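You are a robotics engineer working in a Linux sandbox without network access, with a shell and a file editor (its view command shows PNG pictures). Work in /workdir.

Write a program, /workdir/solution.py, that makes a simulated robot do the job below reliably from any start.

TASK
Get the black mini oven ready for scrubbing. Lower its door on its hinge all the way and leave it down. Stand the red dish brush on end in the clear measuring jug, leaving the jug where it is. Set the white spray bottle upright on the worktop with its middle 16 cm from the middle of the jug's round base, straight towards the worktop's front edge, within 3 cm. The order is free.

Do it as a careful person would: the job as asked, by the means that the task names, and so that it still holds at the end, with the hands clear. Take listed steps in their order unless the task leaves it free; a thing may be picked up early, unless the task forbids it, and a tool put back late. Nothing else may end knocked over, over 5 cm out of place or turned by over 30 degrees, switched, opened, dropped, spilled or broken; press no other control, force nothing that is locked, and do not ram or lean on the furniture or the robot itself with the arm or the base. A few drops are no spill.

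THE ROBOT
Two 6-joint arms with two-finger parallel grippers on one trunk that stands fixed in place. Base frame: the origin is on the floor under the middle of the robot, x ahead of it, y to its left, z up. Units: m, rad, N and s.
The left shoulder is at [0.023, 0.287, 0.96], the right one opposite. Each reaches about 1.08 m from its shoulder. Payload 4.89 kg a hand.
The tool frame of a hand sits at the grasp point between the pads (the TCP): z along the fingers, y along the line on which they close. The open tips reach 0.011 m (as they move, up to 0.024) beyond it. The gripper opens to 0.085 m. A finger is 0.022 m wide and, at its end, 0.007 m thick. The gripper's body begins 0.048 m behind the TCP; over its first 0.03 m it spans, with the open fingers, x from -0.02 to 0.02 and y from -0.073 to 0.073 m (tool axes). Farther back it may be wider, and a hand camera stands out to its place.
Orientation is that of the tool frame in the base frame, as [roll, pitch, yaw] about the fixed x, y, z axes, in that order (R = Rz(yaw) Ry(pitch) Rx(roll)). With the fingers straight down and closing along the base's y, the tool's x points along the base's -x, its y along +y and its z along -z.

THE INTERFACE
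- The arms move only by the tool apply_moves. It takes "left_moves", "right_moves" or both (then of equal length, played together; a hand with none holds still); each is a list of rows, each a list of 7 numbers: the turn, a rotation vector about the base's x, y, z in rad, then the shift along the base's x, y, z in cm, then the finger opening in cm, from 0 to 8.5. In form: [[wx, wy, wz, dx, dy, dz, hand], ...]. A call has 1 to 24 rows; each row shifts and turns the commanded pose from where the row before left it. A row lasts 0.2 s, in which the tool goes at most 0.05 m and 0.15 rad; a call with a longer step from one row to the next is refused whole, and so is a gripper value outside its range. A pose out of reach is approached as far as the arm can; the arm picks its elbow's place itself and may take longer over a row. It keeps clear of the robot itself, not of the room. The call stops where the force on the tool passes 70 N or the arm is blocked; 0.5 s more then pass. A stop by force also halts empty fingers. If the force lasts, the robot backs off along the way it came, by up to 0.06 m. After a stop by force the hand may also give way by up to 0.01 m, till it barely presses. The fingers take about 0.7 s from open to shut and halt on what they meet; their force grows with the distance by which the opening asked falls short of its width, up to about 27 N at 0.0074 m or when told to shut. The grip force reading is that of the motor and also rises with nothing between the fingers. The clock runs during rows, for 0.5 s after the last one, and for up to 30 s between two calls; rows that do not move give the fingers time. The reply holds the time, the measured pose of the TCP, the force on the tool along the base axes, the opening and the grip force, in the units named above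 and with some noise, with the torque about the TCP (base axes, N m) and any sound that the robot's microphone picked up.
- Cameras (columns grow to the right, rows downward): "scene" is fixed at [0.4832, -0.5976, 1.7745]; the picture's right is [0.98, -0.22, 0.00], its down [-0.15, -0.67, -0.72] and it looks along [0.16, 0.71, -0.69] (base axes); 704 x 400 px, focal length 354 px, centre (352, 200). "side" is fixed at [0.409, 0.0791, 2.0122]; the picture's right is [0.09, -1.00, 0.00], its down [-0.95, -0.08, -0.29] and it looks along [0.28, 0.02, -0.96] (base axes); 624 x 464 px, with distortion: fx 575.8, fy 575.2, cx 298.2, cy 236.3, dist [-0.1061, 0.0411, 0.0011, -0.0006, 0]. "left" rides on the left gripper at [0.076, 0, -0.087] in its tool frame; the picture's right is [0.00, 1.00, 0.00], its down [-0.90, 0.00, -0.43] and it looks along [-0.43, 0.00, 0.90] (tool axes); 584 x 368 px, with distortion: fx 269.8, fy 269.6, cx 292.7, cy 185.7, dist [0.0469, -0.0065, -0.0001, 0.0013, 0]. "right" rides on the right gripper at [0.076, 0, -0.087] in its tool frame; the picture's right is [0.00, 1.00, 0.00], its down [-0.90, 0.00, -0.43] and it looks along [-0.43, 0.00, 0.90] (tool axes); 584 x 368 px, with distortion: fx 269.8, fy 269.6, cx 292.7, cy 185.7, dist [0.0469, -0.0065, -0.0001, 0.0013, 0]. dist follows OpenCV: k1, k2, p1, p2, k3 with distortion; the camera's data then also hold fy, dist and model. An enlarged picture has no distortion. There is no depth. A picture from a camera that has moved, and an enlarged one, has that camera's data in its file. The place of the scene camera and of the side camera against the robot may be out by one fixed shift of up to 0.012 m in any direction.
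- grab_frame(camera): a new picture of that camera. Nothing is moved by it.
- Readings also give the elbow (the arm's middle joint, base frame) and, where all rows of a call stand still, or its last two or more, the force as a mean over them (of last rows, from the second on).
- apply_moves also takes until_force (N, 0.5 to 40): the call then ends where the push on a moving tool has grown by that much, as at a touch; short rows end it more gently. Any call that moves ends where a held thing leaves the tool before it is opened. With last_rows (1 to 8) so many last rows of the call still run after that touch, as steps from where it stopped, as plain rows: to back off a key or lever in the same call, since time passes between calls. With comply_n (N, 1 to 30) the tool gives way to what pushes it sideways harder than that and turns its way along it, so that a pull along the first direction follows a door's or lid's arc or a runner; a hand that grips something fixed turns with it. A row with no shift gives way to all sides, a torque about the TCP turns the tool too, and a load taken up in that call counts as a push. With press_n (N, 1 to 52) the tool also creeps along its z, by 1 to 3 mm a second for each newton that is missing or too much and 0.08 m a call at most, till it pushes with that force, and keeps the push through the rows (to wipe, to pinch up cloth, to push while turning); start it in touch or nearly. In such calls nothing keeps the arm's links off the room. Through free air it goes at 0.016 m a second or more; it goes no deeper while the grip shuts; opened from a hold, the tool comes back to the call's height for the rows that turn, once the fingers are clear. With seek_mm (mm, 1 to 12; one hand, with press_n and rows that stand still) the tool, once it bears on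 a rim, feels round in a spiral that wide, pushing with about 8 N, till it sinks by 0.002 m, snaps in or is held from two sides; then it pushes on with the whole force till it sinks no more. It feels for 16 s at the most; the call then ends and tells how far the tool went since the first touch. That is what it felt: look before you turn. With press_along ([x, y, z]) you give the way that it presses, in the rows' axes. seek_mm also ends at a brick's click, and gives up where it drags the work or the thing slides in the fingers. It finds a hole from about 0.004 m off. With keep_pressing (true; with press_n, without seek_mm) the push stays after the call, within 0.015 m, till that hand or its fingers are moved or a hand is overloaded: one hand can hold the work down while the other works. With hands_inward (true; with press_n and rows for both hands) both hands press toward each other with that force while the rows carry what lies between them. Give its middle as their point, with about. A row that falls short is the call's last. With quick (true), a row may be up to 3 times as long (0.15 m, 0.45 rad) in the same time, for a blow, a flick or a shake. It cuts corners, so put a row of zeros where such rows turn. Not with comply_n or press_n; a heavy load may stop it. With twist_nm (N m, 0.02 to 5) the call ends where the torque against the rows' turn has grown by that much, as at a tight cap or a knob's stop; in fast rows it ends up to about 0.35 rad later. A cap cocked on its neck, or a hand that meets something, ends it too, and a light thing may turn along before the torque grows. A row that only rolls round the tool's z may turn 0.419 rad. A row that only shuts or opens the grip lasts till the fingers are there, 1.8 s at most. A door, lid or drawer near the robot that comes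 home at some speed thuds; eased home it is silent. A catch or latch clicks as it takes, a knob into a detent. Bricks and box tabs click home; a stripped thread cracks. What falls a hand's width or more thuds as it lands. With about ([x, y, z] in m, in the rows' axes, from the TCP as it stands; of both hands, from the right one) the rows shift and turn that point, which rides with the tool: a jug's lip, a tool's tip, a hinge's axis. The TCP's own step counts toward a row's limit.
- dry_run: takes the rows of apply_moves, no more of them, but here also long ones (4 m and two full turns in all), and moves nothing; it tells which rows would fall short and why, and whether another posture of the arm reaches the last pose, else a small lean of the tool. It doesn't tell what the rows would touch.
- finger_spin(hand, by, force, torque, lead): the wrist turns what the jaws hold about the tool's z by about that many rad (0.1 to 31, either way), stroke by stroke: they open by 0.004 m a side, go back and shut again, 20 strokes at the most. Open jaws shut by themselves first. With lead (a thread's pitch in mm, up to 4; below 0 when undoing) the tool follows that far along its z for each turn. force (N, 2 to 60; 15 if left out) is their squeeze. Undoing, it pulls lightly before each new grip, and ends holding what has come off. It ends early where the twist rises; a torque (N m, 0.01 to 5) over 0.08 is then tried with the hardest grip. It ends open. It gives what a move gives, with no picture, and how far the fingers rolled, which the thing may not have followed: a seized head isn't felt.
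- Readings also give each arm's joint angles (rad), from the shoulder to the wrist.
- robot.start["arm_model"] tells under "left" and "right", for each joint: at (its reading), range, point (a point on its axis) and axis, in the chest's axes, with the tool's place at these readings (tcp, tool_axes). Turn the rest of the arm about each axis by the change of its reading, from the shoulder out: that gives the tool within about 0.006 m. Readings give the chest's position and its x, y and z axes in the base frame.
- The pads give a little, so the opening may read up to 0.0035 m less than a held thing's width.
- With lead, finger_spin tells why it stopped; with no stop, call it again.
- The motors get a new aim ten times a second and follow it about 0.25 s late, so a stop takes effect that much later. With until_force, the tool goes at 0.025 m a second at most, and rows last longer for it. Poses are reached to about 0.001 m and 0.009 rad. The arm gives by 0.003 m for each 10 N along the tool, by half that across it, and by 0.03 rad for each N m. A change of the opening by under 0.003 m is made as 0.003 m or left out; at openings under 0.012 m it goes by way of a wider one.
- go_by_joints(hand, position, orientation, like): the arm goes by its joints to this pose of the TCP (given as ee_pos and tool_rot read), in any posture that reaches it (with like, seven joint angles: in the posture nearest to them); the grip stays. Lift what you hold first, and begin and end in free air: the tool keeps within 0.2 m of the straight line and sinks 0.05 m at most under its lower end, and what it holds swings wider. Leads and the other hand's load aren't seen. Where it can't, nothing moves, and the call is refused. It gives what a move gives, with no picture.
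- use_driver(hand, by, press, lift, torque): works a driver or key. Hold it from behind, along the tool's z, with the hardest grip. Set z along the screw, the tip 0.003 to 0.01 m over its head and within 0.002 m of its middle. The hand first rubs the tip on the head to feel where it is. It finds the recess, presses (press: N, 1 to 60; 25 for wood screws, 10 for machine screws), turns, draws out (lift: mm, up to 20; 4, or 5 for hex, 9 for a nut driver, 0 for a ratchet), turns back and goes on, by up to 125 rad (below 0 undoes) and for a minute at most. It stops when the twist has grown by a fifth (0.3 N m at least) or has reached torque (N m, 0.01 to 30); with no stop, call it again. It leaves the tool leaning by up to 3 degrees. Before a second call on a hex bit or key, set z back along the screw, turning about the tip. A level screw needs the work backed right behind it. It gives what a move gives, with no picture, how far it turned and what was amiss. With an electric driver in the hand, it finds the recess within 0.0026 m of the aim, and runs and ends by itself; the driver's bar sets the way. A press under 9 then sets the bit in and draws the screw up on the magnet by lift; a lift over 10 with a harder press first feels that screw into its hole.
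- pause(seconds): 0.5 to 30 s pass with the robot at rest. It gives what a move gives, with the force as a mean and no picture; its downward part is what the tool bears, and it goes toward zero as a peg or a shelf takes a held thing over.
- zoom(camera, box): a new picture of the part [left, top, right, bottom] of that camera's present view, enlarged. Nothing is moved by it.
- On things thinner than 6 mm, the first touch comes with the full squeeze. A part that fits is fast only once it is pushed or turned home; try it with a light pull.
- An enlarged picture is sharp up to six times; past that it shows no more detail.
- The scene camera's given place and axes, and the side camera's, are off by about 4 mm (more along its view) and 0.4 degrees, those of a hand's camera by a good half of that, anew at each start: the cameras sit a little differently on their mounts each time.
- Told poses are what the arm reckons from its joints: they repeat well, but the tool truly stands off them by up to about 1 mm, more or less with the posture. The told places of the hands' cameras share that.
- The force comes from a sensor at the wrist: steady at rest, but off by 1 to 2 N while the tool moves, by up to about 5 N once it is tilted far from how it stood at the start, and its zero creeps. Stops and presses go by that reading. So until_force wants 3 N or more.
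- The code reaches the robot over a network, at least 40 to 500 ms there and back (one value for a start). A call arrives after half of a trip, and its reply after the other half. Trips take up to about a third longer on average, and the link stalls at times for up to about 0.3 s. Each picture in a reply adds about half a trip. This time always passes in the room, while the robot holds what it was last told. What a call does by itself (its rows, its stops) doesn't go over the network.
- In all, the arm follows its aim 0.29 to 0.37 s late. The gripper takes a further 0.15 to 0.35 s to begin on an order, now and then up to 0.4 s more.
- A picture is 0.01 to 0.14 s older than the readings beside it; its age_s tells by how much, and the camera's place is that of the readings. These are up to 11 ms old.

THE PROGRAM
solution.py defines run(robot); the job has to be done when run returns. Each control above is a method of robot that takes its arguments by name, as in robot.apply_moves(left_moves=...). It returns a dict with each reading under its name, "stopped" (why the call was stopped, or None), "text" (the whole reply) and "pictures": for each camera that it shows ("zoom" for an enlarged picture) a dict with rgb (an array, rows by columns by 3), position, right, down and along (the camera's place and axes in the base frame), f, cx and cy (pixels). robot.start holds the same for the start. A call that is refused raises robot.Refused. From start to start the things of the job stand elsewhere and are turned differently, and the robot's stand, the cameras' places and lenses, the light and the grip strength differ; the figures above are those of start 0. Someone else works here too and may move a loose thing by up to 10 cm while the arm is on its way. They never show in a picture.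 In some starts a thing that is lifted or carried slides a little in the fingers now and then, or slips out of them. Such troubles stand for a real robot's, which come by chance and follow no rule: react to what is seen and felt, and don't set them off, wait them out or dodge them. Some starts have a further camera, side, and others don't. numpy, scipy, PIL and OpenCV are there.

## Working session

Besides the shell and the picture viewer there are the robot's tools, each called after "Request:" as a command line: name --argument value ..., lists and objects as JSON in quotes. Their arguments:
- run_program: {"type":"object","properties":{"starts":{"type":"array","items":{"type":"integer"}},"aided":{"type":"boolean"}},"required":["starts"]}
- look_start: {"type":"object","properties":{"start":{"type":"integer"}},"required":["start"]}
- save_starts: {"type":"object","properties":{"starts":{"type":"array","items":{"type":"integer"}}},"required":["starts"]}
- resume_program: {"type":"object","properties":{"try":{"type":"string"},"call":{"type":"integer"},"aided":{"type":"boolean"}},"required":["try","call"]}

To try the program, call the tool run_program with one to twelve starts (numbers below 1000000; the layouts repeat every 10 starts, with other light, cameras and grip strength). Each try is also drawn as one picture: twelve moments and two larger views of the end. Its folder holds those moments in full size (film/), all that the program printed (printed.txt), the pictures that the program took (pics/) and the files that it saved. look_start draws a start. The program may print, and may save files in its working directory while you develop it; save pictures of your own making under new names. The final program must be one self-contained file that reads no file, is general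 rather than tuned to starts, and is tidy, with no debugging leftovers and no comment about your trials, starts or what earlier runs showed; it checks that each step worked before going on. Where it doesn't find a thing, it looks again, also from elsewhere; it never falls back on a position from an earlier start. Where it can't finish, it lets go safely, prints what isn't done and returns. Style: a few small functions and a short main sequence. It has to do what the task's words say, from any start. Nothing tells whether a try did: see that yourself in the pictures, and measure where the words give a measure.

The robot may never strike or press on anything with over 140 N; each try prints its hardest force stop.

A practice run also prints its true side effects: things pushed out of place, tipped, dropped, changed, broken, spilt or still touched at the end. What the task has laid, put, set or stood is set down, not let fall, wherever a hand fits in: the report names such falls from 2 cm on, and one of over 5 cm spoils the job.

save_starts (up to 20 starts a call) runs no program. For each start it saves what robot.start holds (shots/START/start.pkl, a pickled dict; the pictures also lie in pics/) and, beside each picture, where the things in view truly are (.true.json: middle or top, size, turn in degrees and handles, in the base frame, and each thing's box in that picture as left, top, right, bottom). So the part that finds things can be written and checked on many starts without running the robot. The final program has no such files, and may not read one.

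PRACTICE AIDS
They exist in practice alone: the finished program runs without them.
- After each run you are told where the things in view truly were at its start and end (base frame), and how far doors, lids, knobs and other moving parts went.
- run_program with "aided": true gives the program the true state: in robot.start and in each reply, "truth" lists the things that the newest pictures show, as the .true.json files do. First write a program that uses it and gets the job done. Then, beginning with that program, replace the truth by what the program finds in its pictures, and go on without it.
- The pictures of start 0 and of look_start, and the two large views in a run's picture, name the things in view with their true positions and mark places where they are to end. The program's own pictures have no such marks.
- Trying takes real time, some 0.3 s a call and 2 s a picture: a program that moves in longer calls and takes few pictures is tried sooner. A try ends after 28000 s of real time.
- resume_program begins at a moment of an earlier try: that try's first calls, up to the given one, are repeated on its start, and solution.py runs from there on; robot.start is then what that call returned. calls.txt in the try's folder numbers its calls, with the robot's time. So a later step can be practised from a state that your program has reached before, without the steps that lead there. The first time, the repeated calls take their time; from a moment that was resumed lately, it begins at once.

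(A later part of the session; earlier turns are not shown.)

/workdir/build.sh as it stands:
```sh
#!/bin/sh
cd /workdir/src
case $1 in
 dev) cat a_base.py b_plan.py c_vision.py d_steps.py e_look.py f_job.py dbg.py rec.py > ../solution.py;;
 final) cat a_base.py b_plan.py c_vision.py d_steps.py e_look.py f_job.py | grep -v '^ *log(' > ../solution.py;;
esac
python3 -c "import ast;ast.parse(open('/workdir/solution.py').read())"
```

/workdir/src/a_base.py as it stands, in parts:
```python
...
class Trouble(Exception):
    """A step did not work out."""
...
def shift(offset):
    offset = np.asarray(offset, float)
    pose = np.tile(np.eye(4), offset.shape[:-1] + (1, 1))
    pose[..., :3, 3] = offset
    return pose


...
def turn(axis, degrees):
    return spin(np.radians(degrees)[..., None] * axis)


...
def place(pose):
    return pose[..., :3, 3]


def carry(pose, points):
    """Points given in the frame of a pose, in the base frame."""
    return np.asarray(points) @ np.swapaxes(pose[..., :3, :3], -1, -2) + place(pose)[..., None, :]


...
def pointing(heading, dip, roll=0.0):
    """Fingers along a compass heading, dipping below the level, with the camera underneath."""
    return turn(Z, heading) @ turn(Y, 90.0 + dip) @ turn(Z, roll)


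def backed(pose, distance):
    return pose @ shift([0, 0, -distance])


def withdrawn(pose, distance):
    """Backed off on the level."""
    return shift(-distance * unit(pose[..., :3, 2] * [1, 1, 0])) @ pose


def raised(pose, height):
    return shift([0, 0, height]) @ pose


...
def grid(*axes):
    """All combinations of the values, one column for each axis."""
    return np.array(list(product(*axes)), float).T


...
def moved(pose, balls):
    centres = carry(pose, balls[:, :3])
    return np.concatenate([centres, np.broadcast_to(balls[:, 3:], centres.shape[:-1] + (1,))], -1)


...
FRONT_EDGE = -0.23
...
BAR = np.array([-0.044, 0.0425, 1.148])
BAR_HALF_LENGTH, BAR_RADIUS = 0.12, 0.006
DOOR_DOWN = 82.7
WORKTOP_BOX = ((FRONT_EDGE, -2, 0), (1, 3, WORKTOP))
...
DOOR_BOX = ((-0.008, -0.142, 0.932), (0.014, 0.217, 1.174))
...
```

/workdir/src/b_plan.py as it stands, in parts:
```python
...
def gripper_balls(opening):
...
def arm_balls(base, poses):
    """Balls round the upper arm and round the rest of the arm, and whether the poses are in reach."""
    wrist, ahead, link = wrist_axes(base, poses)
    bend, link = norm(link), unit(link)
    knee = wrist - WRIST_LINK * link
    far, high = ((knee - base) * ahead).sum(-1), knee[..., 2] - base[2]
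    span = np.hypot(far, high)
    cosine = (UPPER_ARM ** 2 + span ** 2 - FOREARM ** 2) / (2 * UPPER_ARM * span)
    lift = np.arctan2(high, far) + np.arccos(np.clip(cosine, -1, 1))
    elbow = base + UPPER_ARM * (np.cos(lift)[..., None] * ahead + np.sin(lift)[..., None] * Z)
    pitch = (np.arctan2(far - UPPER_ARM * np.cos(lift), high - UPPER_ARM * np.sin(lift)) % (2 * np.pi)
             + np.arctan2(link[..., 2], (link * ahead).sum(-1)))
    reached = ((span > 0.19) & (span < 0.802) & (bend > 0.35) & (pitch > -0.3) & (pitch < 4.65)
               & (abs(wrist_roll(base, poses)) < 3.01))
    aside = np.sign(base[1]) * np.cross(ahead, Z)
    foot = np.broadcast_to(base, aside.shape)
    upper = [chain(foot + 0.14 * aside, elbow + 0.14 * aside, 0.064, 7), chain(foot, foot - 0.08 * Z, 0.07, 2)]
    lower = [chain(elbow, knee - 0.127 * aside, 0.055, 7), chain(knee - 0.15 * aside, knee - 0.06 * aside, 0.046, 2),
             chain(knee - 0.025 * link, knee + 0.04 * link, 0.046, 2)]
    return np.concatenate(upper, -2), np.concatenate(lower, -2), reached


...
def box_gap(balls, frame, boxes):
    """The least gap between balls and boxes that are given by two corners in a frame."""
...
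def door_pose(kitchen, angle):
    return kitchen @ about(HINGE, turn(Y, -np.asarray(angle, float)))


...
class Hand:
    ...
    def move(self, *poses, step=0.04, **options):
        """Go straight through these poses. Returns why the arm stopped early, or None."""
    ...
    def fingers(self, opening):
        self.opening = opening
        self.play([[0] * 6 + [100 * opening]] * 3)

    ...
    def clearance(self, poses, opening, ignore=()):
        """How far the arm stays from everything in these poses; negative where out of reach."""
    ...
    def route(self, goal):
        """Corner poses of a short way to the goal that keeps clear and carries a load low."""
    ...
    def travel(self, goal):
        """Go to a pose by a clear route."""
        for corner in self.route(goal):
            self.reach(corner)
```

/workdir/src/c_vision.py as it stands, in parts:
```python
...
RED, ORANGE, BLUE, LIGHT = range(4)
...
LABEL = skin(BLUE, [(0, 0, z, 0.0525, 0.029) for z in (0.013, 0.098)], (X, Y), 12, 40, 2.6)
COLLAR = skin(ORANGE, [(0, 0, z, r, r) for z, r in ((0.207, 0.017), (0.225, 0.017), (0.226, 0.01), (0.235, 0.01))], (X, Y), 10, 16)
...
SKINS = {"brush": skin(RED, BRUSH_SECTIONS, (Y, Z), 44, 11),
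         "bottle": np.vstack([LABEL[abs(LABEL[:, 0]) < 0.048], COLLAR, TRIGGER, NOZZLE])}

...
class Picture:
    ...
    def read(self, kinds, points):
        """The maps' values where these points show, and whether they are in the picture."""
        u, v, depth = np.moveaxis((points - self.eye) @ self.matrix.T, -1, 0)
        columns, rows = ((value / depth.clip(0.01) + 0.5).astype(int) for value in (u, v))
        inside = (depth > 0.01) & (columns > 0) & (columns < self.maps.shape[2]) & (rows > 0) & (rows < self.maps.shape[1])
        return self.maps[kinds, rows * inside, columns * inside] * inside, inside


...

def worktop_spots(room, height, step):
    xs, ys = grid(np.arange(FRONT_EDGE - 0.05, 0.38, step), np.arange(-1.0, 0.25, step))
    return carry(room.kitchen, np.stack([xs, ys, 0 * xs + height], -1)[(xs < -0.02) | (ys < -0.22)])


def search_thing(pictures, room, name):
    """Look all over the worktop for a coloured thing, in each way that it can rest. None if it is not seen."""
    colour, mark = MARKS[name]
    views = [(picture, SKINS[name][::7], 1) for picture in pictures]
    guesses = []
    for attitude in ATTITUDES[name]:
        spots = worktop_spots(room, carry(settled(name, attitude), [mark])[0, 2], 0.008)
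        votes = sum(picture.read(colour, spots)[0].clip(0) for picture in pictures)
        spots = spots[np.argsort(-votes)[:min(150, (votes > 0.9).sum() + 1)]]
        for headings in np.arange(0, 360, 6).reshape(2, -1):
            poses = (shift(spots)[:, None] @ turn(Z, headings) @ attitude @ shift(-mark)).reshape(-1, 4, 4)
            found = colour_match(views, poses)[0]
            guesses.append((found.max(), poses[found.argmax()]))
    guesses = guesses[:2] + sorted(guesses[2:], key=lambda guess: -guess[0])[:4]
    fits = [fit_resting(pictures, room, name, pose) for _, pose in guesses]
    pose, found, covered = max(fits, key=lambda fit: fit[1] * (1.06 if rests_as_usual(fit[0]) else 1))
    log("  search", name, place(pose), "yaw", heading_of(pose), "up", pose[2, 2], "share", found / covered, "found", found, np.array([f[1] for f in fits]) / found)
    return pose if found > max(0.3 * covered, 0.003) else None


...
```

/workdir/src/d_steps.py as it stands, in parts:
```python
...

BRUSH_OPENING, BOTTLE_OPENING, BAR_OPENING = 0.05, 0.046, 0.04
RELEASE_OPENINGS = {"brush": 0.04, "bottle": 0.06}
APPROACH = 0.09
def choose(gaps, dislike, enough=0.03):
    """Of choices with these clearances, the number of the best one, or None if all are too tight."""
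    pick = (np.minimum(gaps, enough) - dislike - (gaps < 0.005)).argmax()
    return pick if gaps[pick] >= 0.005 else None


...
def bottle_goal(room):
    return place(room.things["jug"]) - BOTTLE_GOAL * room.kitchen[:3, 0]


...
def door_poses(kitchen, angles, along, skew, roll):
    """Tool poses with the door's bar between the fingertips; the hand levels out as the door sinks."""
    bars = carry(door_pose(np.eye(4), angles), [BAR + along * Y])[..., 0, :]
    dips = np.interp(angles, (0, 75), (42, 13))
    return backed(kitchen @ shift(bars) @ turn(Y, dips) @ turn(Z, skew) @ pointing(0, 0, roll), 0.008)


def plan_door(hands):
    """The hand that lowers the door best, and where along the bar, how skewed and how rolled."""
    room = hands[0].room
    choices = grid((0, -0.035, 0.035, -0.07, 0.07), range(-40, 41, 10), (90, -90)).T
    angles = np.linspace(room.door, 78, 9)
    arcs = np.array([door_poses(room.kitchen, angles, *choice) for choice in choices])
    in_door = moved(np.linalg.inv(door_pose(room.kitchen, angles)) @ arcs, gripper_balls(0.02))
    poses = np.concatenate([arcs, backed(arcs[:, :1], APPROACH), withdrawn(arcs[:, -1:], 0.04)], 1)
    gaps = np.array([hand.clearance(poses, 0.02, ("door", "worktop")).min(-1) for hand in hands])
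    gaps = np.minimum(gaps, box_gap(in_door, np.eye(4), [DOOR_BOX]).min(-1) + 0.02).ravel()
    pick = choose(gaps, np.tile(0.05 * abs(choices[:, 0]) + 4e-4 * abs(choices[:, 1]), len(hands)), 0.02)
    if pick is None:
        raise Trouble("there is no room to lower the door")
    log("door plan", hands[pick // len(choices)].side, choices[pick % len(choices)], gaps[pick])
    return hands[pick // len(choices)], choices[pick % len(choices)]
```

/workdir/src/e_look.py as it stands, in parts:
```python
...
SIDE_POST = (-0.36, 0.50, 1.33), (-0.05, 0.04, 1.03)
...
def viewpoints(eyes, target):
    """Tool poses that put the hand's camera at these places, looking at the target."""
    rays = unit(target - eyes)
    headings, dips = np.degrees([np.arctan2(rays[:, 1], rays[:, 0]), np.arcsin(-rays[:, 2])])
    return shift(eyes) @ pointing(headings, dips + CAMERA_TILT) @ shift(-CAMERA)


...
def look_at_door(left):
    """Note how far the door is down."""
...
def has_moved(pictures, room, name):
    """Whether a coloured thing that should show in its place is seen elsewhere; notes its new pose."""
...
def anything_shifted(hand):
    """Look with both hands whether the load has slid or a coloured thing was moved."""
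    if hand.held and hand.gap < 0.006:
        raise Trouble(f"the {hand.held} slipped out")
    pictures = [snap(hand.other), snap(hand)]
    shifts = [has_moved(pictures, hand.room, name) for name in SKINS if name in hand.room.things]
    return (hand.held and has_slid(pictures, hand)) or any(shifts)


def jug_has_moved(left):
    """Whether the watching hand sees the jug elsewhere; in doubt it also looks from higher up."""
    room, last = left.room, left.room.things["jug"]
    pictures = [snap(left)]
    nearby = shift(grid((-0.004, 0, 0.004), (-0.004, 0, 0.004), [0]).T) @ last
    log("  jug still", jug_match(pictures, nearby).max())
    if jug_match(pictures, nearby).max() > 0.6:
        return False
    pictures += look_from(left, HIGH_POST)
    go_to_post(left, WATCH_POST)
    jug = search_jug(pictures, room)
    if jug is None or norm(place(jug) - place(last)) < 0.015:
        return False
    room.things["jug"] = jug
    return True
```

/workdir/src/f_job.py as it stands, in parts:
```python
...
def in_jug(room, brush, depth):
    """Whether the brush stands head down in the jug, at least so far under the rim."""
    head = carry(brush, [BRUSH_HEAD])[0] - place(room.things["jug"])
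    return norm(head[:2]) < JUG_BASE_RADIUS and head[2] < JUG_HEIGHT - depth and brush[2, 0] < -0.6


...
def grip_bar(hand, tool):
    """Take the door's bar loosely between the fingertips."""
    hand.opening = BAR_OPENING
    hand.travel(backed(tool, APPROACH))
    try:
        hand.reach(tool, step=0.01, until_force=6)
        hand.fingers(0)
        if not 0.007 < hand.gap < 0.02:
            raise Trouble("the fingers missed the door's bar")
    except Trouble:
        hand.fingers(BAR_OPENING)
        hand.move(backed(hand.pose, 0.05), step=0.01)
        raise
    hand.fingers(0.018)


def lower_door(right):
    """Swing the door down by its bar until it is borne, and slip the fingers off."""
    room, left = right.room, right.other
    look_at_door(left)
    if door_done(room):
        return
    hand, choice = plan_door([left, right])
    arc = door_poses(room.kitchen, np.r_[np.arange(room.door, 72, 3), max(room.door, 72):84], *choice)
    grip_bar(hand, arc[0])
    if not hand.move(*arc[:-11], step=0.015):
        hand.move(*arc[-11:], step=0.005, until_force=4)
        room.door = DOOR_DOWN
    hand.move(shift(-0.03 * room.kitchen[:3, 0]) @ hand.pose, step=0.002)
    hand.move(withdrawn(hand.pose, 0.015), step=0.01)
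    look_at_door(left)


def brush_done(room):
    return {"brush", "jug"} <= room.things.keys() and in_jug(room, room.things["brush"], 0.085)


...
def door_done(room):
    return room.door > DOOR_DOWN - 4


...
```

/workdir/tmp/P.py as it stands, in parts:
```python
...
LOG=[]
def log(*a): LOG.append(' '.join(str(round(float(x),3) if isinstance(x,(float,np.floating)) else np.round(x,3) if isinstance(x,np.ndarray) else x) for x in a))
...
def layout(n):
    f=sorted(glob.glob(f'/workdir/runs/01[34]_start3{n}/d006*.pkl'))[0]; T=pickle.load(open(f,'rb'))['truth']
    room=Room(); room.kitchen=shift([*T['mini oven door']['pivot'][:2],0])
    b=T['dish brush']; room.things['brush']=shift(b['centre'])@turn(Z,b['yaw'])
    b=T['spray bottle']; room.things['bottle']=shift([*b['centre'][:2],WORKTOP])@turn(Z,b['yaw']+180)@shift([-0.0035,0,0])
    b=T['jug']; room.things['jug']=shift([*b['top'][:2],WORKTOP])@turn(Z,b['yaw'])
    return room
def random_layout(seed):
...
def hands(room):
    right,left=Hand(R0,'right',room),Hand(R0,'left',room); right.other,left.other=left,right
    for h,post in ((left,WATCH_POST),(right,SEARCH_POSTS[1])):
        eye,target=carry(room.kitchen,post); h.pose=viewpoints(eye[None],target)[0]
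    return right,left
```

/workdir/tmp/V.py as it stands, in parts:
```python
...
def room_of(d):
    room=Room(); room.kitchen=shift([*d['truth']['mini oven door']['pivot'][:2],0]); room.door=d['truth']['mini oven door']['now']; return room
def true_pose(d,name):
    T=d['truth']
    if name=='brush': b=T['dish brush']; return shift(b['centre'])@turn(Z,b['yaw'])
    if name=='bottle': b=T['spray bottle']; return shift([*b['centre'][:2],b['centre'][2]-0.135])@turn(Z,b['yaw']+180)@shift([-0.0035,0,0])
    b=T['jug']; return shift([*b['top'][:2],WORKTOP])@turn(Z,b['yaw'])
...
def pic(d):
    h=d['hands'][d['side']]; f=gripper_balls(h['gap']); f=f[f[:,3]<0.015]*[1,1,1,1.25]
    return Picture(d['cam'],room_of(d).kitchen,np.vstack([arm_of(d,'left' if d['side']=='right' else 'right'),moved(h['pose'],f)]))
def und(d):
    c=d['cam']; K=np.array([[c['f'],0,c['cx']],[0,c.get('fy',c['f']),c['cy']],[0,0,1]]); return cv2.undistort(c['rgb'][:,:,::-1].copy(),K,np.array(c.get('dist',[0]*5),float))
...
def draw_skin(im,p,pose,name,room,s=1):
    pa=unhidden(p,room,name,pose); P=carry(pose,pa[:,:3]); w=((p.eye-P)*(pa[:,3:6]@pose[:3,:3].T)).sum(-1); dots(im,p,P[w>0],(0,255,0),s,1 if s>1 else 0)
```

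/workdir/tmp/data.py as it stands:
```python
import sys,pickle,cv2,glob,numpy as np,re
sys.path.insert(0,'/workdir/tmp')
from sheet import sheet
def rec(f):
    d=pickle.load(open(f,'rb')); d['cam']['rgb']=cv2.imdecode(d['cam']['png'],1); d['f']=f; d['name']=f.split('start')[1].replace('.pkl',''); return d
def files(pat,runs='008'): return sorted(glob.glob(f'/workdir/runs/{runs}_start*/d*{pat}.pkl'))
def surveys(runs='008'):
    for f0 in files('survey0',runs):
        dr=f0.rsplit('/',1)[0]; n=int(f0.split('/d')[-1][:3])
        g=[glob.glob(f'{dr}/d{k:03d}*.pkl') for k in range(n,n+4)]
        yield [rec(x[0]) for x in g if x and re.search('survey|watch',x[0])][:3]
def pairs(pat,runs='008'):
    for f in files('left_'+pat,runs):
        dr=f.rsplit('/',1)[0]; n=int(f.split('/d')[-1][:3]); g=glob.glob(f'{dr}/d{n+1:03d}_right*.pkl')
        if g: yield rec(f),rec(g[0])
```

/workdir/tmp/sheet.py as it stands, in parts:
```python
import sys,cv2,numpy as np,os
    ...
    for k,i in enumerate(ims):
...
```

```bash
cd /workdir && grep -v "truth\|  still\|^post\|^move\|^route" runs/015_start40/log.txt | cut -c1-170 | awk '/floor .-0. -0. -0/{f=1} f' | grep -v "search jug\|search brush" | head -50; ls runs/015_start40/*survey* | tail -32 | head -12; grep -h "search door" runs/01[345]*/log.txt | awk '$3>60{printf "%s ",$3}'
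```

```text
floor [-0. -0. -0.]
  search bottle [0.589 0.018 0.91 ] yaw 4.3684 up 1.0 share 0.1019 found 0.0025 [ 1.    -5.499  0.241  0.513 -0.512 -0.018]
  search bottle [ 0.836 -0.775  0.953] yaw 174.3643 up 0.1074 share 0.3314 found 0.0043 [ 0.458  0.425  0.944  1.     0.616 -0.296]
DUE ['place_bottle', 'lower_door']
TROUBLE there is no room to take the bottle
  search bottle [0.587 0.017 0.91 ] yaw 5.0772 up 1.0 share 0.1088 found 0.0027 [ 1.    -4.975  0.042 -0.386 -0.02   0.608]
  search bottle [ 0.849 -0.782  0.954] yaw 176.4333 up 0.0812 share 0.3433 found 0.0043 [ 0.478  0.496  0.636 -0.217  0.936  1.   ]
DUE ['place_bottle', 'lower_door']
TROUBLE there is no room to take the bottle
  search bottle [0.588 0.017 0.91 ] yaw 5.2858 up 1.0 share 0.1062 found 0.0026 [ 1.    -5.278  0.009 -0.41   0.539 -0.022]
  search bottle [ 0.833 -0.775  0.953] yaw 173.658 up 0.1093 share 0.3283 found 0.0043 [ 0.468  0.455  0.958  0.661 -0.183  1.   ]
DUE ['place_bottle', 'lower_door']
TROUBLE there is no room to take the bottle
  search bottle [0.587 0.018 0.91 ] yaw 5.1556 up 1.0 share 0.0966 found 0.0024 [ 1.    -5.828 -0.07   0.604 -0.43   0.029]
  search bottle [ 0.813 -0.772  0.949] yaw 169.3553 up 0.1408 share 0.2996 found 0.004 [ 0.468  0.487  1.     0.962  0.645 -0.226]
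  search bottle [ 0.813 -0.772  0.949] yaw 169.3553 up 0.1408 share 0.2996 found 0.004 [ 0.167 -3.143  1.     0.962  0.645 -0.226]
  search bottle [ 0.933 -0.746  0.964] yaw -151.6744 up 0.0584 share 0.1546 found 0.0022 [-2.379 -3.187 -0.276  1.     0.168 -0.737]
DUE ['lower_door']
  search door 0.0 0.7545 0.2996
door plan right [-0.035 10.    90.   ] 0.0128
  search door 83.0 0.7975 0.2429
  search bottle [0.588 0.018 0.91 ] yaw 5.288 up 1.0 share 0.0986 found 0.0024 [ 1.    -1.991  0.184  0.525 -0.402  0.703]
  search bottle [ 0.821 -0.773  0.95 ] yaw 171.5038 up 0.1305 share 0.3043 found 0.004 [ 0.605  0.597  1.     0.983  0.399 -0.249]
DUE ['place_bottle']
TROUBLE there is no room to take the bottle
  search bottle [0.588 0.018 0.91 ] yaw 4.2668 up 1.0 share 0.115 found 0.0029 [ 1.    -1.782  0.244  0.581  0.594 -0.37 ]
  search bottle [ 0.812 -0.77   0.949] yaw 169.547 up 0.1479 share 0.2979 found 0.0041 [ 0.602  0.547  0.975  1.     0.607 -0.191]
  search bottle [ 0.812 -0.77   0.949] yaw 169.547 up 0.1479 share 0.2979 found 0.0041 [-1.196 -1.533  0.975  1.     0.607 -0.191]
  search bottle [ 0.864 -0.773  0.955] yaw -177.915 up 0.1 share 0.249 found 0.0043 [ 0.253 -1.716 -0.139  0.369  0.112  1.   ]
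DUE []
runs/015_start40/d006_right_survey.pkl
runs/015_start40/d035_right_survey.pkl
runs/015_start40/d036_left_survey.pkl
runs/015_start40/d037_right_survey.pkl
runs/015_start40/d074_right_survey.pkl
runs/015_start40/d075_left_survey.pkl
runs/015_start40/d076_right_survey.pkl
runs/015_start40/d077_right_survey.pkl
runs/015_start40/d078_right_survey.pkl
runs/015_start40/d079_left_survey.pkl
runs/015_start40/d080_right_survey.pkl
runs/015_start40/d081_right_survey.pkl
84.0 83.5 84.0 85.5 85.0 83.0 83.5 85.0 84.5 85.0 84.0 85.0 85.0 83.0 79.5 83.5 
```

```bash
cd /workdir && cat > tmp/v1.py <<'E'
import sys; sys.path.insert(0,'/workdir/tmp')
from V import *
import sheet as SH
fs=sys.argv[2:]; name=sys.argv[1]
ims=[]
for f in fs:
    d=rec(f); p=pic(d); room=room_of(d); im=und(d); pose=true_pose(d,name)
    m=np.dstack([((p.maps[k]+1)*127).astype(np.uint8) for k in (BLUE,ORANGE,RED)])
    draw_skin(m,p,pose,name,room)
    ims.append(np.vstack([im,m]))
cv2.imwrite('/workdir/tmp/s.png',np.hstack(ims))
E
python3 tmp/v1.py bottle runs/015_start40/d074* runs/015_start40/d075* runs/015_start40/d076*
```

```text
(no output)
```

View /workdir/tmp/s.png

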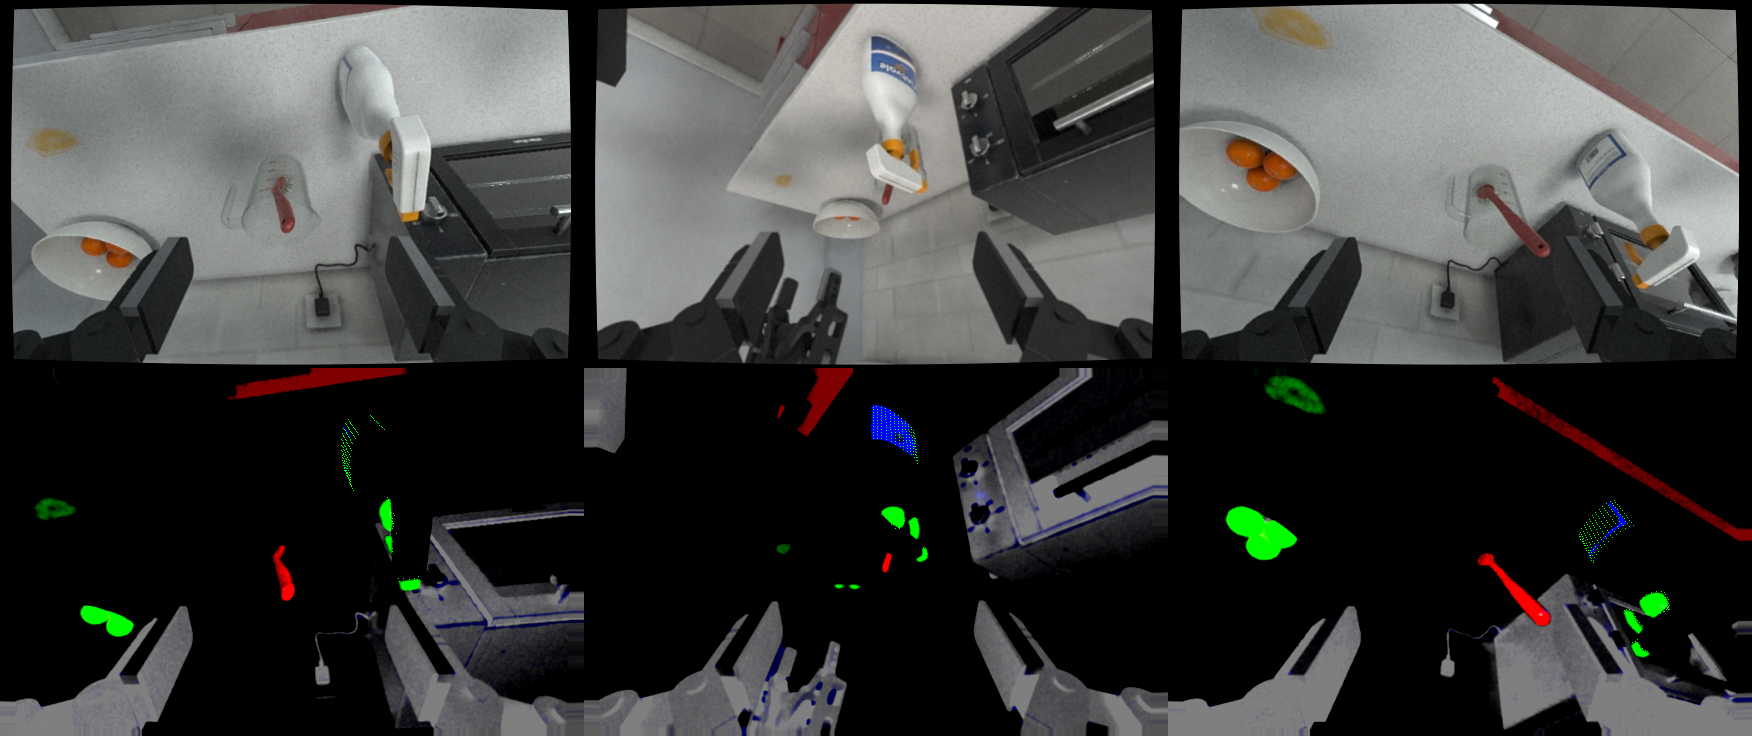

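```bash
cd /workdir && python3 - <<'E'
p='src/b_plan.py'; s=open(p).read()
s=s.replace("(bend > 0.35)","(bend > 0.28)")
open(p,'w').write(s)

p='src/c_vision.py'; s=open(p).read()
s=s.replace('''"bottle": np.vstack([LABEL[abs(LABEL[:, 0]) < 0.048], COLLAR''','''"bottle": np.vstack([LABEL[LABEL[:, 1] > 0.015], COLLAR''')
old=s[s.index('def worktop_spots'):s.index('def search_thing')]
new='''def worktop_spots(room, height, step):
    """Points at a height over all of the worktop that the oven and the fruit bowl leave free."""
    xs, ys = grid(np.arange(FRONT_EDGE - 0.05, 0.38, step), np.arange(-1.0, 0.25, step))
    return carry(room.kitchen, np.stack([xs, ys, 0 * xs + height], -1)[(xs < 0) | (abs(ys + 0.48) < 0.26)])


'''
s=s.replace(old,new)
open(p,'w').write(s)

p='src/e_look.py'; s=open(p).read()
s=s.replace('''    shifts = [has_moved(pictures, hand.room, name) for name in SKINS if name in hand.room.things]
''','''    in_sight = [name for name in SKINS if name in hand.room.things and hand.held != "bottle"]
    shifts = [has_moved(pictures, hand.room, name) for name in in_sight]
''')
s=s.replace('''    room.things["jug"] = jug
    return True''','''    if "brush" in room.things and in_jug(room, room.things["brush"], 0):
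        room.things["brush"] = shift(place(jug) - place(last)) @ room.things["brush"]
    room.things["jug"] = jug
    return True''')
open(p,'w').write(s)

p='src/d_steps.py'; s=open(p).read()
old=s[s.index('def plan_door(hands)'):]
new='''def pressing_poses(kitchen, along, skew, roll):
    """Tool poses with the fingertips over the free edge of the lowered door, and just under it."""
    edge = carry(door_pose(np.eye(4), DOOR_DOWN), [DOOR_EDGE + along * Y])[0]
    tool = backed(kitchen @ shift(edge) @ turn(Y, 30) @ turn(Z, skew) @ pointing(0, 0, roll), 0.02)
    return np.array([raised(tool, 0.08), tool])


def plan_door(hands):
    """The hand that lowers the door best, and where along the bar, how skewed and how rolled."""
    room = hands[0].room
    choices = grid((0, -0.035, 0.035, -0.07, 0.07), range(-40, 41, 10), (90, -90)).T
    angles = np.linspace(room.door, 78, 9)
    arcs = np.array([door_poses(room.kitchen, angles, *choice) for choice in choices])
    presses = np.array([pressing_poses(room.kitchen, *choice) for choice in choices])
    in_door = moved(np.linalg.inv(door_pose(room.kitchen, angles)) @ arcs, gripper_balls(0.02))
    poses = np.concatenate([arcs, presses, backed(arcs[:, :1], APPROACH), withdrawn(arcs[:, -1:], 0.04)], 1)
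    gaps = np.array([hand.clearance(poses, 0.02, ("door", "worktop")).min(-1) for hand in hands])
    gaps = np.minimum(gaps, box_gap(in_door, np.eye(4), [DOOR_BOX]).min(-1) + 0.02).ravel()
    pick = choose(gaps, np.tile(0.05 * abs(choices[:, 0]) + 4e-4 * abs(choices[:, 1]), len(hands)), 0.02)
    if pick is None:
        raise Trouble("there is no room to lower the door")
    log("door plan", hands[pick // len(choices)].side, choices[pick % len(choices)], gaps[pick])
    return hands[pick // len(choices)], choices[pick % len(choices)]
'''
s=s.replace(old,new)
s=s.replace('''BRUSH_OPENING, BOTTLE_OPENING, BAR_OPENING = 0.05, 0.046, 0.04''','''BRUSH_OPENING, BOTTLE_OPENING, BAR_OPENING, LOOSE_ON_BAR = 0.05, 0.046, 0.04, 0.018''')
open(p,'w').write(s)

p='src/a_base.py'; s=open(p).read()
s=s.replace('''BAR_HALF_LENGTH, BAR_RADIUS = 0.12, 0.006
''','''DOOR_EDGE = np.array([0.014, 0.0425, 1.15])
''')
open(p,'w').write(s)

p='src/f_job.py'; s=open(p).read()
s=s.replace("hand.fingers(0.018)","hand.fingers(LOOSE_ON_BAR)")
old=s[s.index('def lower_door'):s.index('def brush_done')]
new='''def swing_door(hand, choice):
    """Swing the door down by its bar until the fingers are on the worktop, and slip them off."""
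    room = hand.room
    arc = door_poses(room.kitchen, np.r_[np.arange(room.door, 72, 3), 72:84], *choice)
    grip_bar(hand, arc[0])
    stopped = hand.move(*arc[:-11], step=0.015)
    if not stopped:
        hand.move(*arc[-11:], step=0.005, until_force=4)
    hand.move(shift(-0.03 * room.kitchen[:3, 0]) @ hand.pose, step=0.002)
    hand.move(withdrawn(hand.pose, 0.015), step=0.01)
    if stopped:
        raise Trouble(f"the door did not follow: {stopped}")
    room.door = 77


def press_door(hand, choice):
    """Ease the door down the last bit with the fingertips, until it is borne."""
    over, under = pressing_poses(hand.room.kitchen, *choice)
    hand.opening = LOOSE_ON_BAR
    hand.travel(over)
    hand.move(under, step=0.004, until_force=8)
    log("pressed", place(hand.pose) - place(under))
    hand.move(over, step=0.01)


def lower_door(right):
    room, left = right.room, right.other
    look_at_door(left)
    if door_done(room):
        return
    hand, choice = plan_door([left, right])
    if room.door < 72:
        swing_door(hand, choice)
    press_door(hand, choice)
    look_at_door(left)


'''
s=s.replace(old,new)
s=s.replace("return room.door > DOOR_DOWN - 4","return room.door > DOOR_DOWN - 1.5")
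open(p,'w').write(s)
E
grep -n "BAR_HALF\|BAR_RADIUS" src/[a-f]_*.py
cat > tmp/i4.py <<'E'
exec(open('/workdir/tmp/P.py').read())
print(LABEL[LABEL[:,1]>0.015][:,0].max(), LABEL[(abs(LABEL[:,0])<0.048)&(LABEL[:,1]>0)][:,0].max())
for n in list(range(10))+list(range(100,110)):
    room=layout(n) if n<10 else random_layout(n); right,left=hands(room); LOG.clear(); t=time.time()
    room.things['bottle']=shift(bottle_goal(room))@turn(Z,90); del room.things['brush']
    eye,target=carry(room.kitchen,SIDE_POST); left.pose=viewpoints(eye[None],target)[0]
    try:
        hand,choice=plan_door([left,right]); arc=door_poses(room.kitchen,np.array([79.]),*choice)
        hand.pose=withdrawn(shift([-0.03,0,0.005])@arc[0],0.015); hand.gap=hand.opening=0.018; room.door=77
        over,under=pressing_poses(room.kitchen,*choice); hand.route(over)
    except Trouble as e: LOG.append(str(e))
    print(n,place(room.kitchen)[:2],LOG)
E
python3 tmp/i4.py | cut -c1-210
```

```text
0.04752626915123316 0.04752626915123316
0 [0.727 0.27 ] ['door plan right [-0.035 10.    90.   ] 0.013', 'route right gap 0.017 cost 0.525 [0.454 0.273 0.937 0.401 0.209 0.965 0.454 0.176 1.069 0.495 0.274 1.063]']
1 [0.777 0.27 ] ['door plan left [-0.07  0.   90.  ] 0.013', 'route left gap 0.02 cost 0.479 [0.504 0.243 0.937 0.423 0.223 1.052 0.483 0.254 1.056 0.545 0.243 1.064]']
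2 [0.777 0.27 ] ['door plan left [-0.07  0.   90.  ] 0.013', 'route left gap 0.02 cost 0.479 [0.504 0.243 0.937 0.423 0.223 1.052 0.483 0.254 1.056 0.545 0.243 1.064]']
3 [0.827 0.27 ] ['door plan left [ 0.  0. 90.] 0.013', 'route left gap 0.02 cost 0.454 [0.554 0.312 0.937 0.507 0.31  1.044 0.562 0.317 1.064 0.595 0.312 1.064]']
4 [0.727 0.32 ] ['door plan right [-0.07 10.   90.  ] 0.012', 'route right gap 0.012 cost 0.665 [0.454 0.288 0.937 0.419 0.242 0.988 0.449 0.171 1.11  0.495 0.289 1.063]']
5 [0.727 0.32 ] ['door plan right [-0.07 10.   90.  ] 0.012', 'route right gap 0.012 cost 0.665 [0.454 0.288 0.937 0.419 0.242 0.988 0.449 0.171 1.11  0.495 0.289 1.063]']
6 [0.777 0.37 ] ['door plan left [-0.07 20.   90.  ] 0.013', 'route left gap 0.018 cost 0.558 [0.505 0.335 0.937 0.451 0.317 1.061 0.551 0.29  1.072 0.546 0.336 1.063]']
7 [0.777 0.32 ] ['door plan left [-0.07 10.   90.  ] 0.013', 'route left gap 0.019 cost 0.493 [0.504 0.288 0.937 0.446 0.245 1.046 0.55  0.317 1.073 0.545 0.289 1.063]']
8 [0.627 0.32 ] ['door plan right [ -0.07  20.   -90.  ] 0.011', 'route right gap 0.012 cost 0.96 [0.355 0.285 0.937 0.274 0.24  1.057 0.39  0.281 1.078 0.396 0.286 1.063]']
9 [0.827 0.22 ] ['door plan left [ 0.  0. 90.] 0.013', 'route left gap 0.02 cost 0.353 [0.554 0.262 0.937 0.519 0.255 0.927 0.525 0.297 1.062 0.595 0.262 1.064]']
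100 [0.795 0.311] ['door plan left [-0.035 10.    90.   ] 0.013', 'route left gap 0.019 cost 0.56 [0.522 0.315 0.937 0.475 0.287 1.048 0.573 0.331 1.073 0.564 0.315 1.063]']
101 [0.818 0.271] ['door plan left [ 0.  0. 90.] 0.013', 'route left gap 0.012 cost 0.36 [0.545 0.314 0.937 0.515 0.298 1.02  0.539 0.282 1.078 0.586 0.314 1.064]']
102 [0.654 0.31 ] ['door plan right [ -0.035  20.    -90.   ] 0.012', 'route right gap 0.012 cost 1.011 [0.382 0.309 0.937 0.325 0.219 1.068 0.413 0.246 1.061 0.423 0.31  1.063]']
103 [0.686 0.248] ['door plan right [-0.035 10.    90.   ] 0.013', 'route right gap 0.019 cost 0.598 [0.413 0.252 0.937 0.371 0.186 0.978 0.444 0.249 1.101 0.454 0.252 1.063]']
104 [0.796 0.328] ['door plan left [-0.07 10.   90.  ] 0.013', 'route left gap 0.019 cost 0.471 [0.523 0.296 0.937 0.472 0.288 1.063 0.514 0.292 1.099 0.565 0.297 1.063]']
105 [0.754 0.379] ['door plan left [ -0.035  30.    -90.   ] 0.012', 'route left gap 0.016 cost 0.573 [0.484 0.374 0.937 0.443 0.354 1.064 0.497 0.36  1.068 0.525 0.376 1.062]']
106 [0.826 0.217] ['door plan left [ 0.  0. 90.] 0.013', 'route left gap 0.02 cost 0.335 [0.553 0.259 0.937 0.508 0.244 0.954 0.531 0.262 1.049 0.595 0.259 1.064]']
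107 [0.756 0.291] ['door plan left [-0.07 10.   90.  ] 0.013', 'route left gap 0.019 cost 0.464 [0.483 0.26  0.937 0.429 0.251 1.037 0.511 0.27  1.065 0.525 0.26  1.063]']
108 [0.8   0.317] ['door plan left [-0.035 10.    90.   ] 0.013', 'route left gap 0.019 cost 0.559 [0.527 0.321 0.937 0.48  0.293 1.048 0.577 0.337 1.073 0.568 0.322 1.063]']
109 [0.734 0.353] ['door plan left [ -0.07  20.   -90.  ] 0.013', 'route left gap 0.012 cost 0.357 [0.462 0.318 0.937 0.435 0.281 1.038 0.492 0.308 1.078 0.503 0.319 1.063]']
```

```bash
cd /workdir && ./build.sh dev
```

```text
(no output)
```

Request:
run_program --starts '[40,45,48,43]' --aided true

```text
start 40: the program ran to its end; ended at 233 s after 147 calls; force stops 0; side effects: none; picture: runs/016_start40/film.png
truly, at the start (base frame, m): mini oven door middle [0.727, 0.309, 1.053], turned to -0.0 degrees (shut 0.0, open 88.0); dish brush middle [0.591, -0.17, 0.93], turned 103.0 degrees; jug top [0.757, -0.135, 0.914], turned -90.0 degrees; spray bottle middle [0.859, -0.048, 1.045], turned -90.0 degrees
truly, at the end (base frame, m): mini oven door middle [0.607, 0.309, 0.948], turned to 82.7 degrees (shut 0.0, open 88.0); dish brush middle [0.747, -0.17, 1.027], turned 52.0 degrees; jug top [0.757, -0.135, 0.914], turned -90.0 degrees; spray bottle middle [0.598, -0.131, 1.045], turned -90.0 degrees; right red kitchen unit worktop top [0.808, 0.272, 0.91], turned -90.0 degrees; spray bottle trigger middle [0.598, -0.095, 1.135], turned to -0.0 degrees (shut 0.0, open 20.0); mini oven temperature dial middle [0.713, 0.088, 1.102], turned to 0.0 degrees (shut 0.0, open 270.0); mini oven timer dial middle [0.713, 0.088, 1.004], turned to 0.0 degrees (shut 0.0, open 270.0); measuring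 jug middle [0.757, -0.15, 0.982], turned -90.0 degrees
truly, parts that move: mini oven door turns from 0 (shut) to 88 (open) degrees: -0 at the start, -0 to 82.7 on the way, 82.7 at the end; mini oven temperature dial turns from 0 (shut) to 270 (open) degrees: 0 at the start, 0 to 0 on the way, 0 at the end; spray bottle trigger turns from 0 (shut) to 20 (open) degrees: -0 at the start, -0 to -0 on the way, -0 at the end; mini oven timer dial turns from 0 (shut) to 270 (open) degrees: 0 at the start, 0 to 0 on the way, 0 at the end; top right red kitchen unit drawer slides from 0 (shut) to 475 (open) mm: 0 at the start, 0 to 0 on the way, 0 at the end; second right red kitchen unit drawer slides from 0 (shut) to 475 (open) mm: 0 at the start, 0 to 0 on the way, 0 at the end; right red kitchen unit cupboard door turns from 0 (shut) to 94 (open) degrees: 0 at the start, 0 to 0 on the way, 0 at the end

start 45: the program ran to its end; ended at 250 s after 158 calls; force stops 0; side effects: none; picture: runs/016_start45/film.png
truly, at the start (base frame, m): mini oven door middle [0.727, 0.359, 1.053], turned to -0.0 degrees (shut 0.0, open 88.0); dish brush middle [0.681, -0.042, 0.93], turned -167.0 degrees; jug top [0.808, -0.187, 0.914], turned -90.0 degrees; spray bottle middle [0.925, -0.158, 1.045], turned -90.0 degrees; mini oven temperature dial middle [0.713, 0.138, 1.102], turned to 0.0 degrees (shut 0.0, open 270.0)
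truly, at the end (base frame, m): mini oven door middle [0.607, 0.359, 0.948], turned to 82.7 degrees (shut 0.0, open 88.0); dish brush middle [0.775, -0.204, 1.029], turned 42.0 degrees; jug top [0.808, -0.187, 0.914], turned -90.0 degrees; spray bottle middle [0.638, -0.182, 1.045], turned -107.0 degrees; right red kitchen unit worktop top [0.808, 0.322, 0.91], turned -90.0 degrees; spray bottle trigger middle [0.648, -0.147, 1.135], turned to -0.0 degrees (shut 0.0, open 20.0); mini oven temperature dial middle [0.713, 0.138, 1.102], turned to 0.0 degrees (shut 0.0, open 270.0); mini oven timer dial middle [0.713, 0.138, 1.004], turned to 0.0 degrees (shut 0.0, open 270.0); measuring jug middle [0.808, -0.202, 0.982], turned -90.0 degrees
truly, parts that move: mini oven door turns from 0 (shut) to 88 (open) degrees: -0 at the start, -0 to 82.7 on the way, 82.7 at the end; mini oven temperature dial turns from 0 (shut) to 270 (open) degrees: 0 at the start, 0 to 0 on the way, 0 at the end; mini oven timer dial turns from 0 (shut) to 270 (open) degrees: 0 at the start, 0 to 0 on the way, 0 at the end; spray bottle trigger turns from 0 (shut) to 20 (open) degrees: -0 at the start, -0 to -0 on the way, -0 at the end; top right red kitchen unit drawer slides from 0 (shut) to 475 (open) mm: 0 at the start, 0 to 0 on the way, 0 at the end; right red kitchen unit cupboard door turns from 0 (shut) to 94 (open) degrees: 0 at the start, 0 to 0 on the way, 0 at the end

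start 48: the program ran to its end; ended at 251 s after 148 calls; force stops 0; side effects: none; picture: runs/016_start48/film.png
truly, at the start (base frame, m): mini oven door middle [0.627, 0.359, 1.053], turned to -0.0 degrees (shut 0.0, open 88.0); dish brush middle [0.53, -0.107, 0.93], turned 61.0 degrees; jug top [0.705, -0.184, 0.914], turned -90.0 degrees; spray bottle middle [0.814, 0.042, 1.045], turned -90.0 degrees; mini oven temperature dial middle [0.613, 0.139, 1.102], turned to 0.0 degrees (shut 0.0, open 270.0); mini oven timer dial middle [0.613, 0.139, 1.004], turned to 0.0 degrees (shut 0.0, open 270.0)
truly, at the end (base frame, m): mini oven door middle [0.507, 0.359, 0.948], turned to 82.7 degrees (shut 0.0, open 88.0); dish brush middle [0.681, -0.199, 1.023], turned 25.0 degrees; jug top [0.705, -0.184, 0.914], turned -90.0 degrees; spray bottle middle [0.543, -0.18, 1.045], turned -100.0 degrees; right red kitchen unit worktop top [0.708, 0.323, 0.91], turned -90.0 degrees; spray bottle trigger middle [0.549, -0.144, 1.135], turned to -0.0 degrees (shut 0.0, open 20.0); mini oven temperature dial middle [0.613, 0.139, 1.102], turned to 0.0 degrees (shut 0.0, open 270.0); mini oven timer dial middle [0.613, 0.139, 1.004], turned to 0.0 degrees (shut 0.0, open 270.0); measuring jug middle [0.705, -0.199, 0.982], turned -90.0 degrees
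truly, parts that move: mini oven door turns from 0 (shut) to 88 (open) degrees: -0 at the start, -0 to 82.7 on the way, 82.7 at the end; mini oven temperature dial turns from 0 (shut) to 270 (open) degrees: 0 at the start, 0 to 0 on the way, 0 at the end; mini oven timer dial turns from 0 (shut) to 270 (open) degrees: 0 at the start, 0 to 0 on the way, 0 at the end; spray bottle trigger turns from 0 (shut) to 20 (open) degrees: -0 at the start, -0 to -0 on the way, -0 at the end; top right red kitchen unit drawer slides from 0 (shut) to 475 (open) mm: 0 at the start, 0 to 0 on the way, 0 at the end; second right red kitchen unit drawer slides from 0 (shut) to 475 (open) mm: 0 at the start, 0 to 0 on the way, 0 at the end; right red kitchen unit cupboard door turns from 0 (shut) to 94 (open) degrees: 0 at the start, 0 to 0 on the way, 0 at the end

start 43: the program ran to its end; ended at 246 s after 142 calls; force stops 0; side effects: none; picture: runs/016_start43/film.png
truly, at the start (base frame, m): mini oven door middle [0.827, 0.309, 1.053], turned to -0.0 degrees (shut 0.0, open 88.0); dish brush middle [0.851, -0.103, 0.93], turned 140.0 degrees; jug top [0.93, -0.328, 0.914], turned -90.0 degrees; spray bottle middle [1.024, -0.141, 1.045], turned -90.0 degrees
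truly, at the end (base frame, m): mini oven door middle [0.707, 0.309, 0.948], turned to 82.7 degrees (shut 0.0, open 88.0); dish brush middle [0.897, -0.333, 1.023], turned -9.0 degrees; jug top [0.93, -0.328, 0.914], turned -90.0 degrees; spray bottle middle [1.024, -0.141, 1.045], turned -90.0 degrees; right red kitchen unit worktop top [0.908, 0.272, 0.91], turned -90.0 degrees; mini oven temperature dial middle [0.813, 0.088, 1.102], turned to 0.0 degrees (shut 0.0, open 270.0); mini oven timer dial middle [0.813, 0.088, 1.004], turned to 0.0 degrees (shut 0.0, open 270.0)
truly, parts that move: mini oven door turns from 0 (shut) to 88 (open) degrees: -0 at the start, -0 to 82.7 on the way, 82.7 at the end; mini oven temperature dial turns from 0 (shut) to 270 (open) degrees: 0 at the start, 0 to 0 on the way, 0 at the end; mini oven timer dial turns from 0 (shut) to 270 (open) degrees: 0 at the start, 0 to 0 on the way, 0 at the end; spray bottle trigger turns from 0 (shut) to 20 (open) degrees: -0 at the start, -0 to -0 on the way, -0 at the end; top right red kitchen unit drawer slides from 0 (shut) to 475 (open) mm: 0 at the start, 0 to 0 on the way, 0 at the end; second right red kitchen unit drawer slides from 0 (shut) to 475 (open) mm: 0 at the start, 0 to 0 on the way, 0 at the end
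place_bottle: there is no room to take the bottle
place_bottle: there is no room to take the bottle
place_bottle: there is no room to take the bottle
place_bottle: there is no room to take the bottle
place_bottle: there is no room to take the bottle
place_bottle: there is no room to take the bottle
place_bottle: there is no room to take the bottle
place_bottle: there is no room to take the bottle
place_bottle: there is no room to take the bottle
place_bottle: there is no room to take the bottle
not done: the bottle does not stand in its place
```

```bash
cd /workdir && grep -v "truth\|  still\|^post\|^move\|^route\|held" runs/016_start43/log.txt | cut -c1-170 | head -24; grep -h "pressed\|search door" runs/016*/log.txt; grep -A3 -h pressed runs/016_start45/log.txt | cut -c1-150; grep -B1 -h pressed runs/016_start45/log.txt | cut -c1-150
```

```text
  search oven [0.826 0.267 0.   ] 0.0391 0.7888
  search oven [0.827 0.267 0.   ] -0.0298 0.8574
  search bottle [ 1.024 -0.147  0.91 ] yaw 91.5189 up 1.0 share 0.8638 found 0.0283 [ 1.     0.436  0.569 -0.012 -0.011  0.018]
  search brush [ 0.852 -0.108  0.93 ] yaw 139.6367 up 1.0 share 0.8282 found 0.0191 [1.    0.407 0.7   0.717 0.613 0.598]
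  search jug [ 0.929 -0.33   0.91 ] -93.0 0.8851 0.5583
DUE ['stand_brush', 'place_bottle', 'lower_door']
brush grip right -0.047 10.0 -12.0 0.0 0.0302 0.015 0.0174
  near brush 0.8953 0.0243 [ 0.854 -0.107  0.93 ] 139.4774 change 0.0028
  near brush 0.9223 0.0281 [ 0.853 -0.106  0.93 ] 139.3872 change 0.0019
  jug still 0.441
  search jug [ 0.93  -0.334  0.91 ] -87.0 0.4853 0.5752
insertion 14 0.0159
  jug still 0.9004
insertion 14 0.0159
floor [ 0.001 -0.     0.005]
  search bottle [ 1.024 -0.147  0.91 ] yaw 90.3308 up 1.0 share 0.8673 found 0.0285 [ 1.     0.686  0.532 -0.013  0.03   0.015]
  search brush [ 0.897 -0.336  1.02 ] yaw -10.7953 up -0.4348 share 0.5822 found 0.006 [-0.949 -0.602  0.918  1.     0.845  0.682]
  search jug [ 0.929 -0.331  0.91 ] -93.0 0.8814 0.7073
DUE ['place_bottle', 'lower_door']
TROUBLE there is no room to take the bottle
  search bottle [ 1.024 -0.147  0.91 ] yaw 90.7368 up 1.0 share 0.8602 found 0.0282 [ 1.     0.454  0.581  0.032 -0.011 -0.011]
  search brush [ 0.898 -0.337  1.02 ] yaw -12.967 up -0.4403 share 0.572 found 0.0059 [-1.024 -0.636  0.976  1.     0.656  0.838]
  search jug [ 0.929 -0.331  0.91 ] -90.0 0.8653 0.7217
DUE ['place_bottle', 'lower_door']
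  search door 0.0 0.7666 0.2949
pressed [ 0.   -0.    0.01]
  search door 84.5 0.7073 0.2742
  search door 0.0 0.7822 0.3384
pressed [0.   0.   0.01]
  search door 83.0 0.9911 0.2582
  search door 0.0 0.7579 0.3386
pressed [ 0.   -0.    0.01]
  search door 83.5 0.9097 0.2704
  search door 0.5 0.8221 0.3216
pressed [-0.    -0.     0.009]
  search door 84.5 0.9553 0.283
pressed [ 0.   -0.    0.01]
move right [0.491 0.285 1.063] gap 0.0184 F [-2.6 -0.9 -2.2] None 
post left (-0.36, 0.5, 1.33) [0. 0. 0.]
  search door 83.5 0.9097 0.2704
move right [0.492 0.286 0.993] gap 0.0184 F [-1.1 -1.4 -0.5] stopped in row 21 (right hand): the force on the tool changed by as much as was asked; th
pressed [ 0.   -0.    0.01]
```

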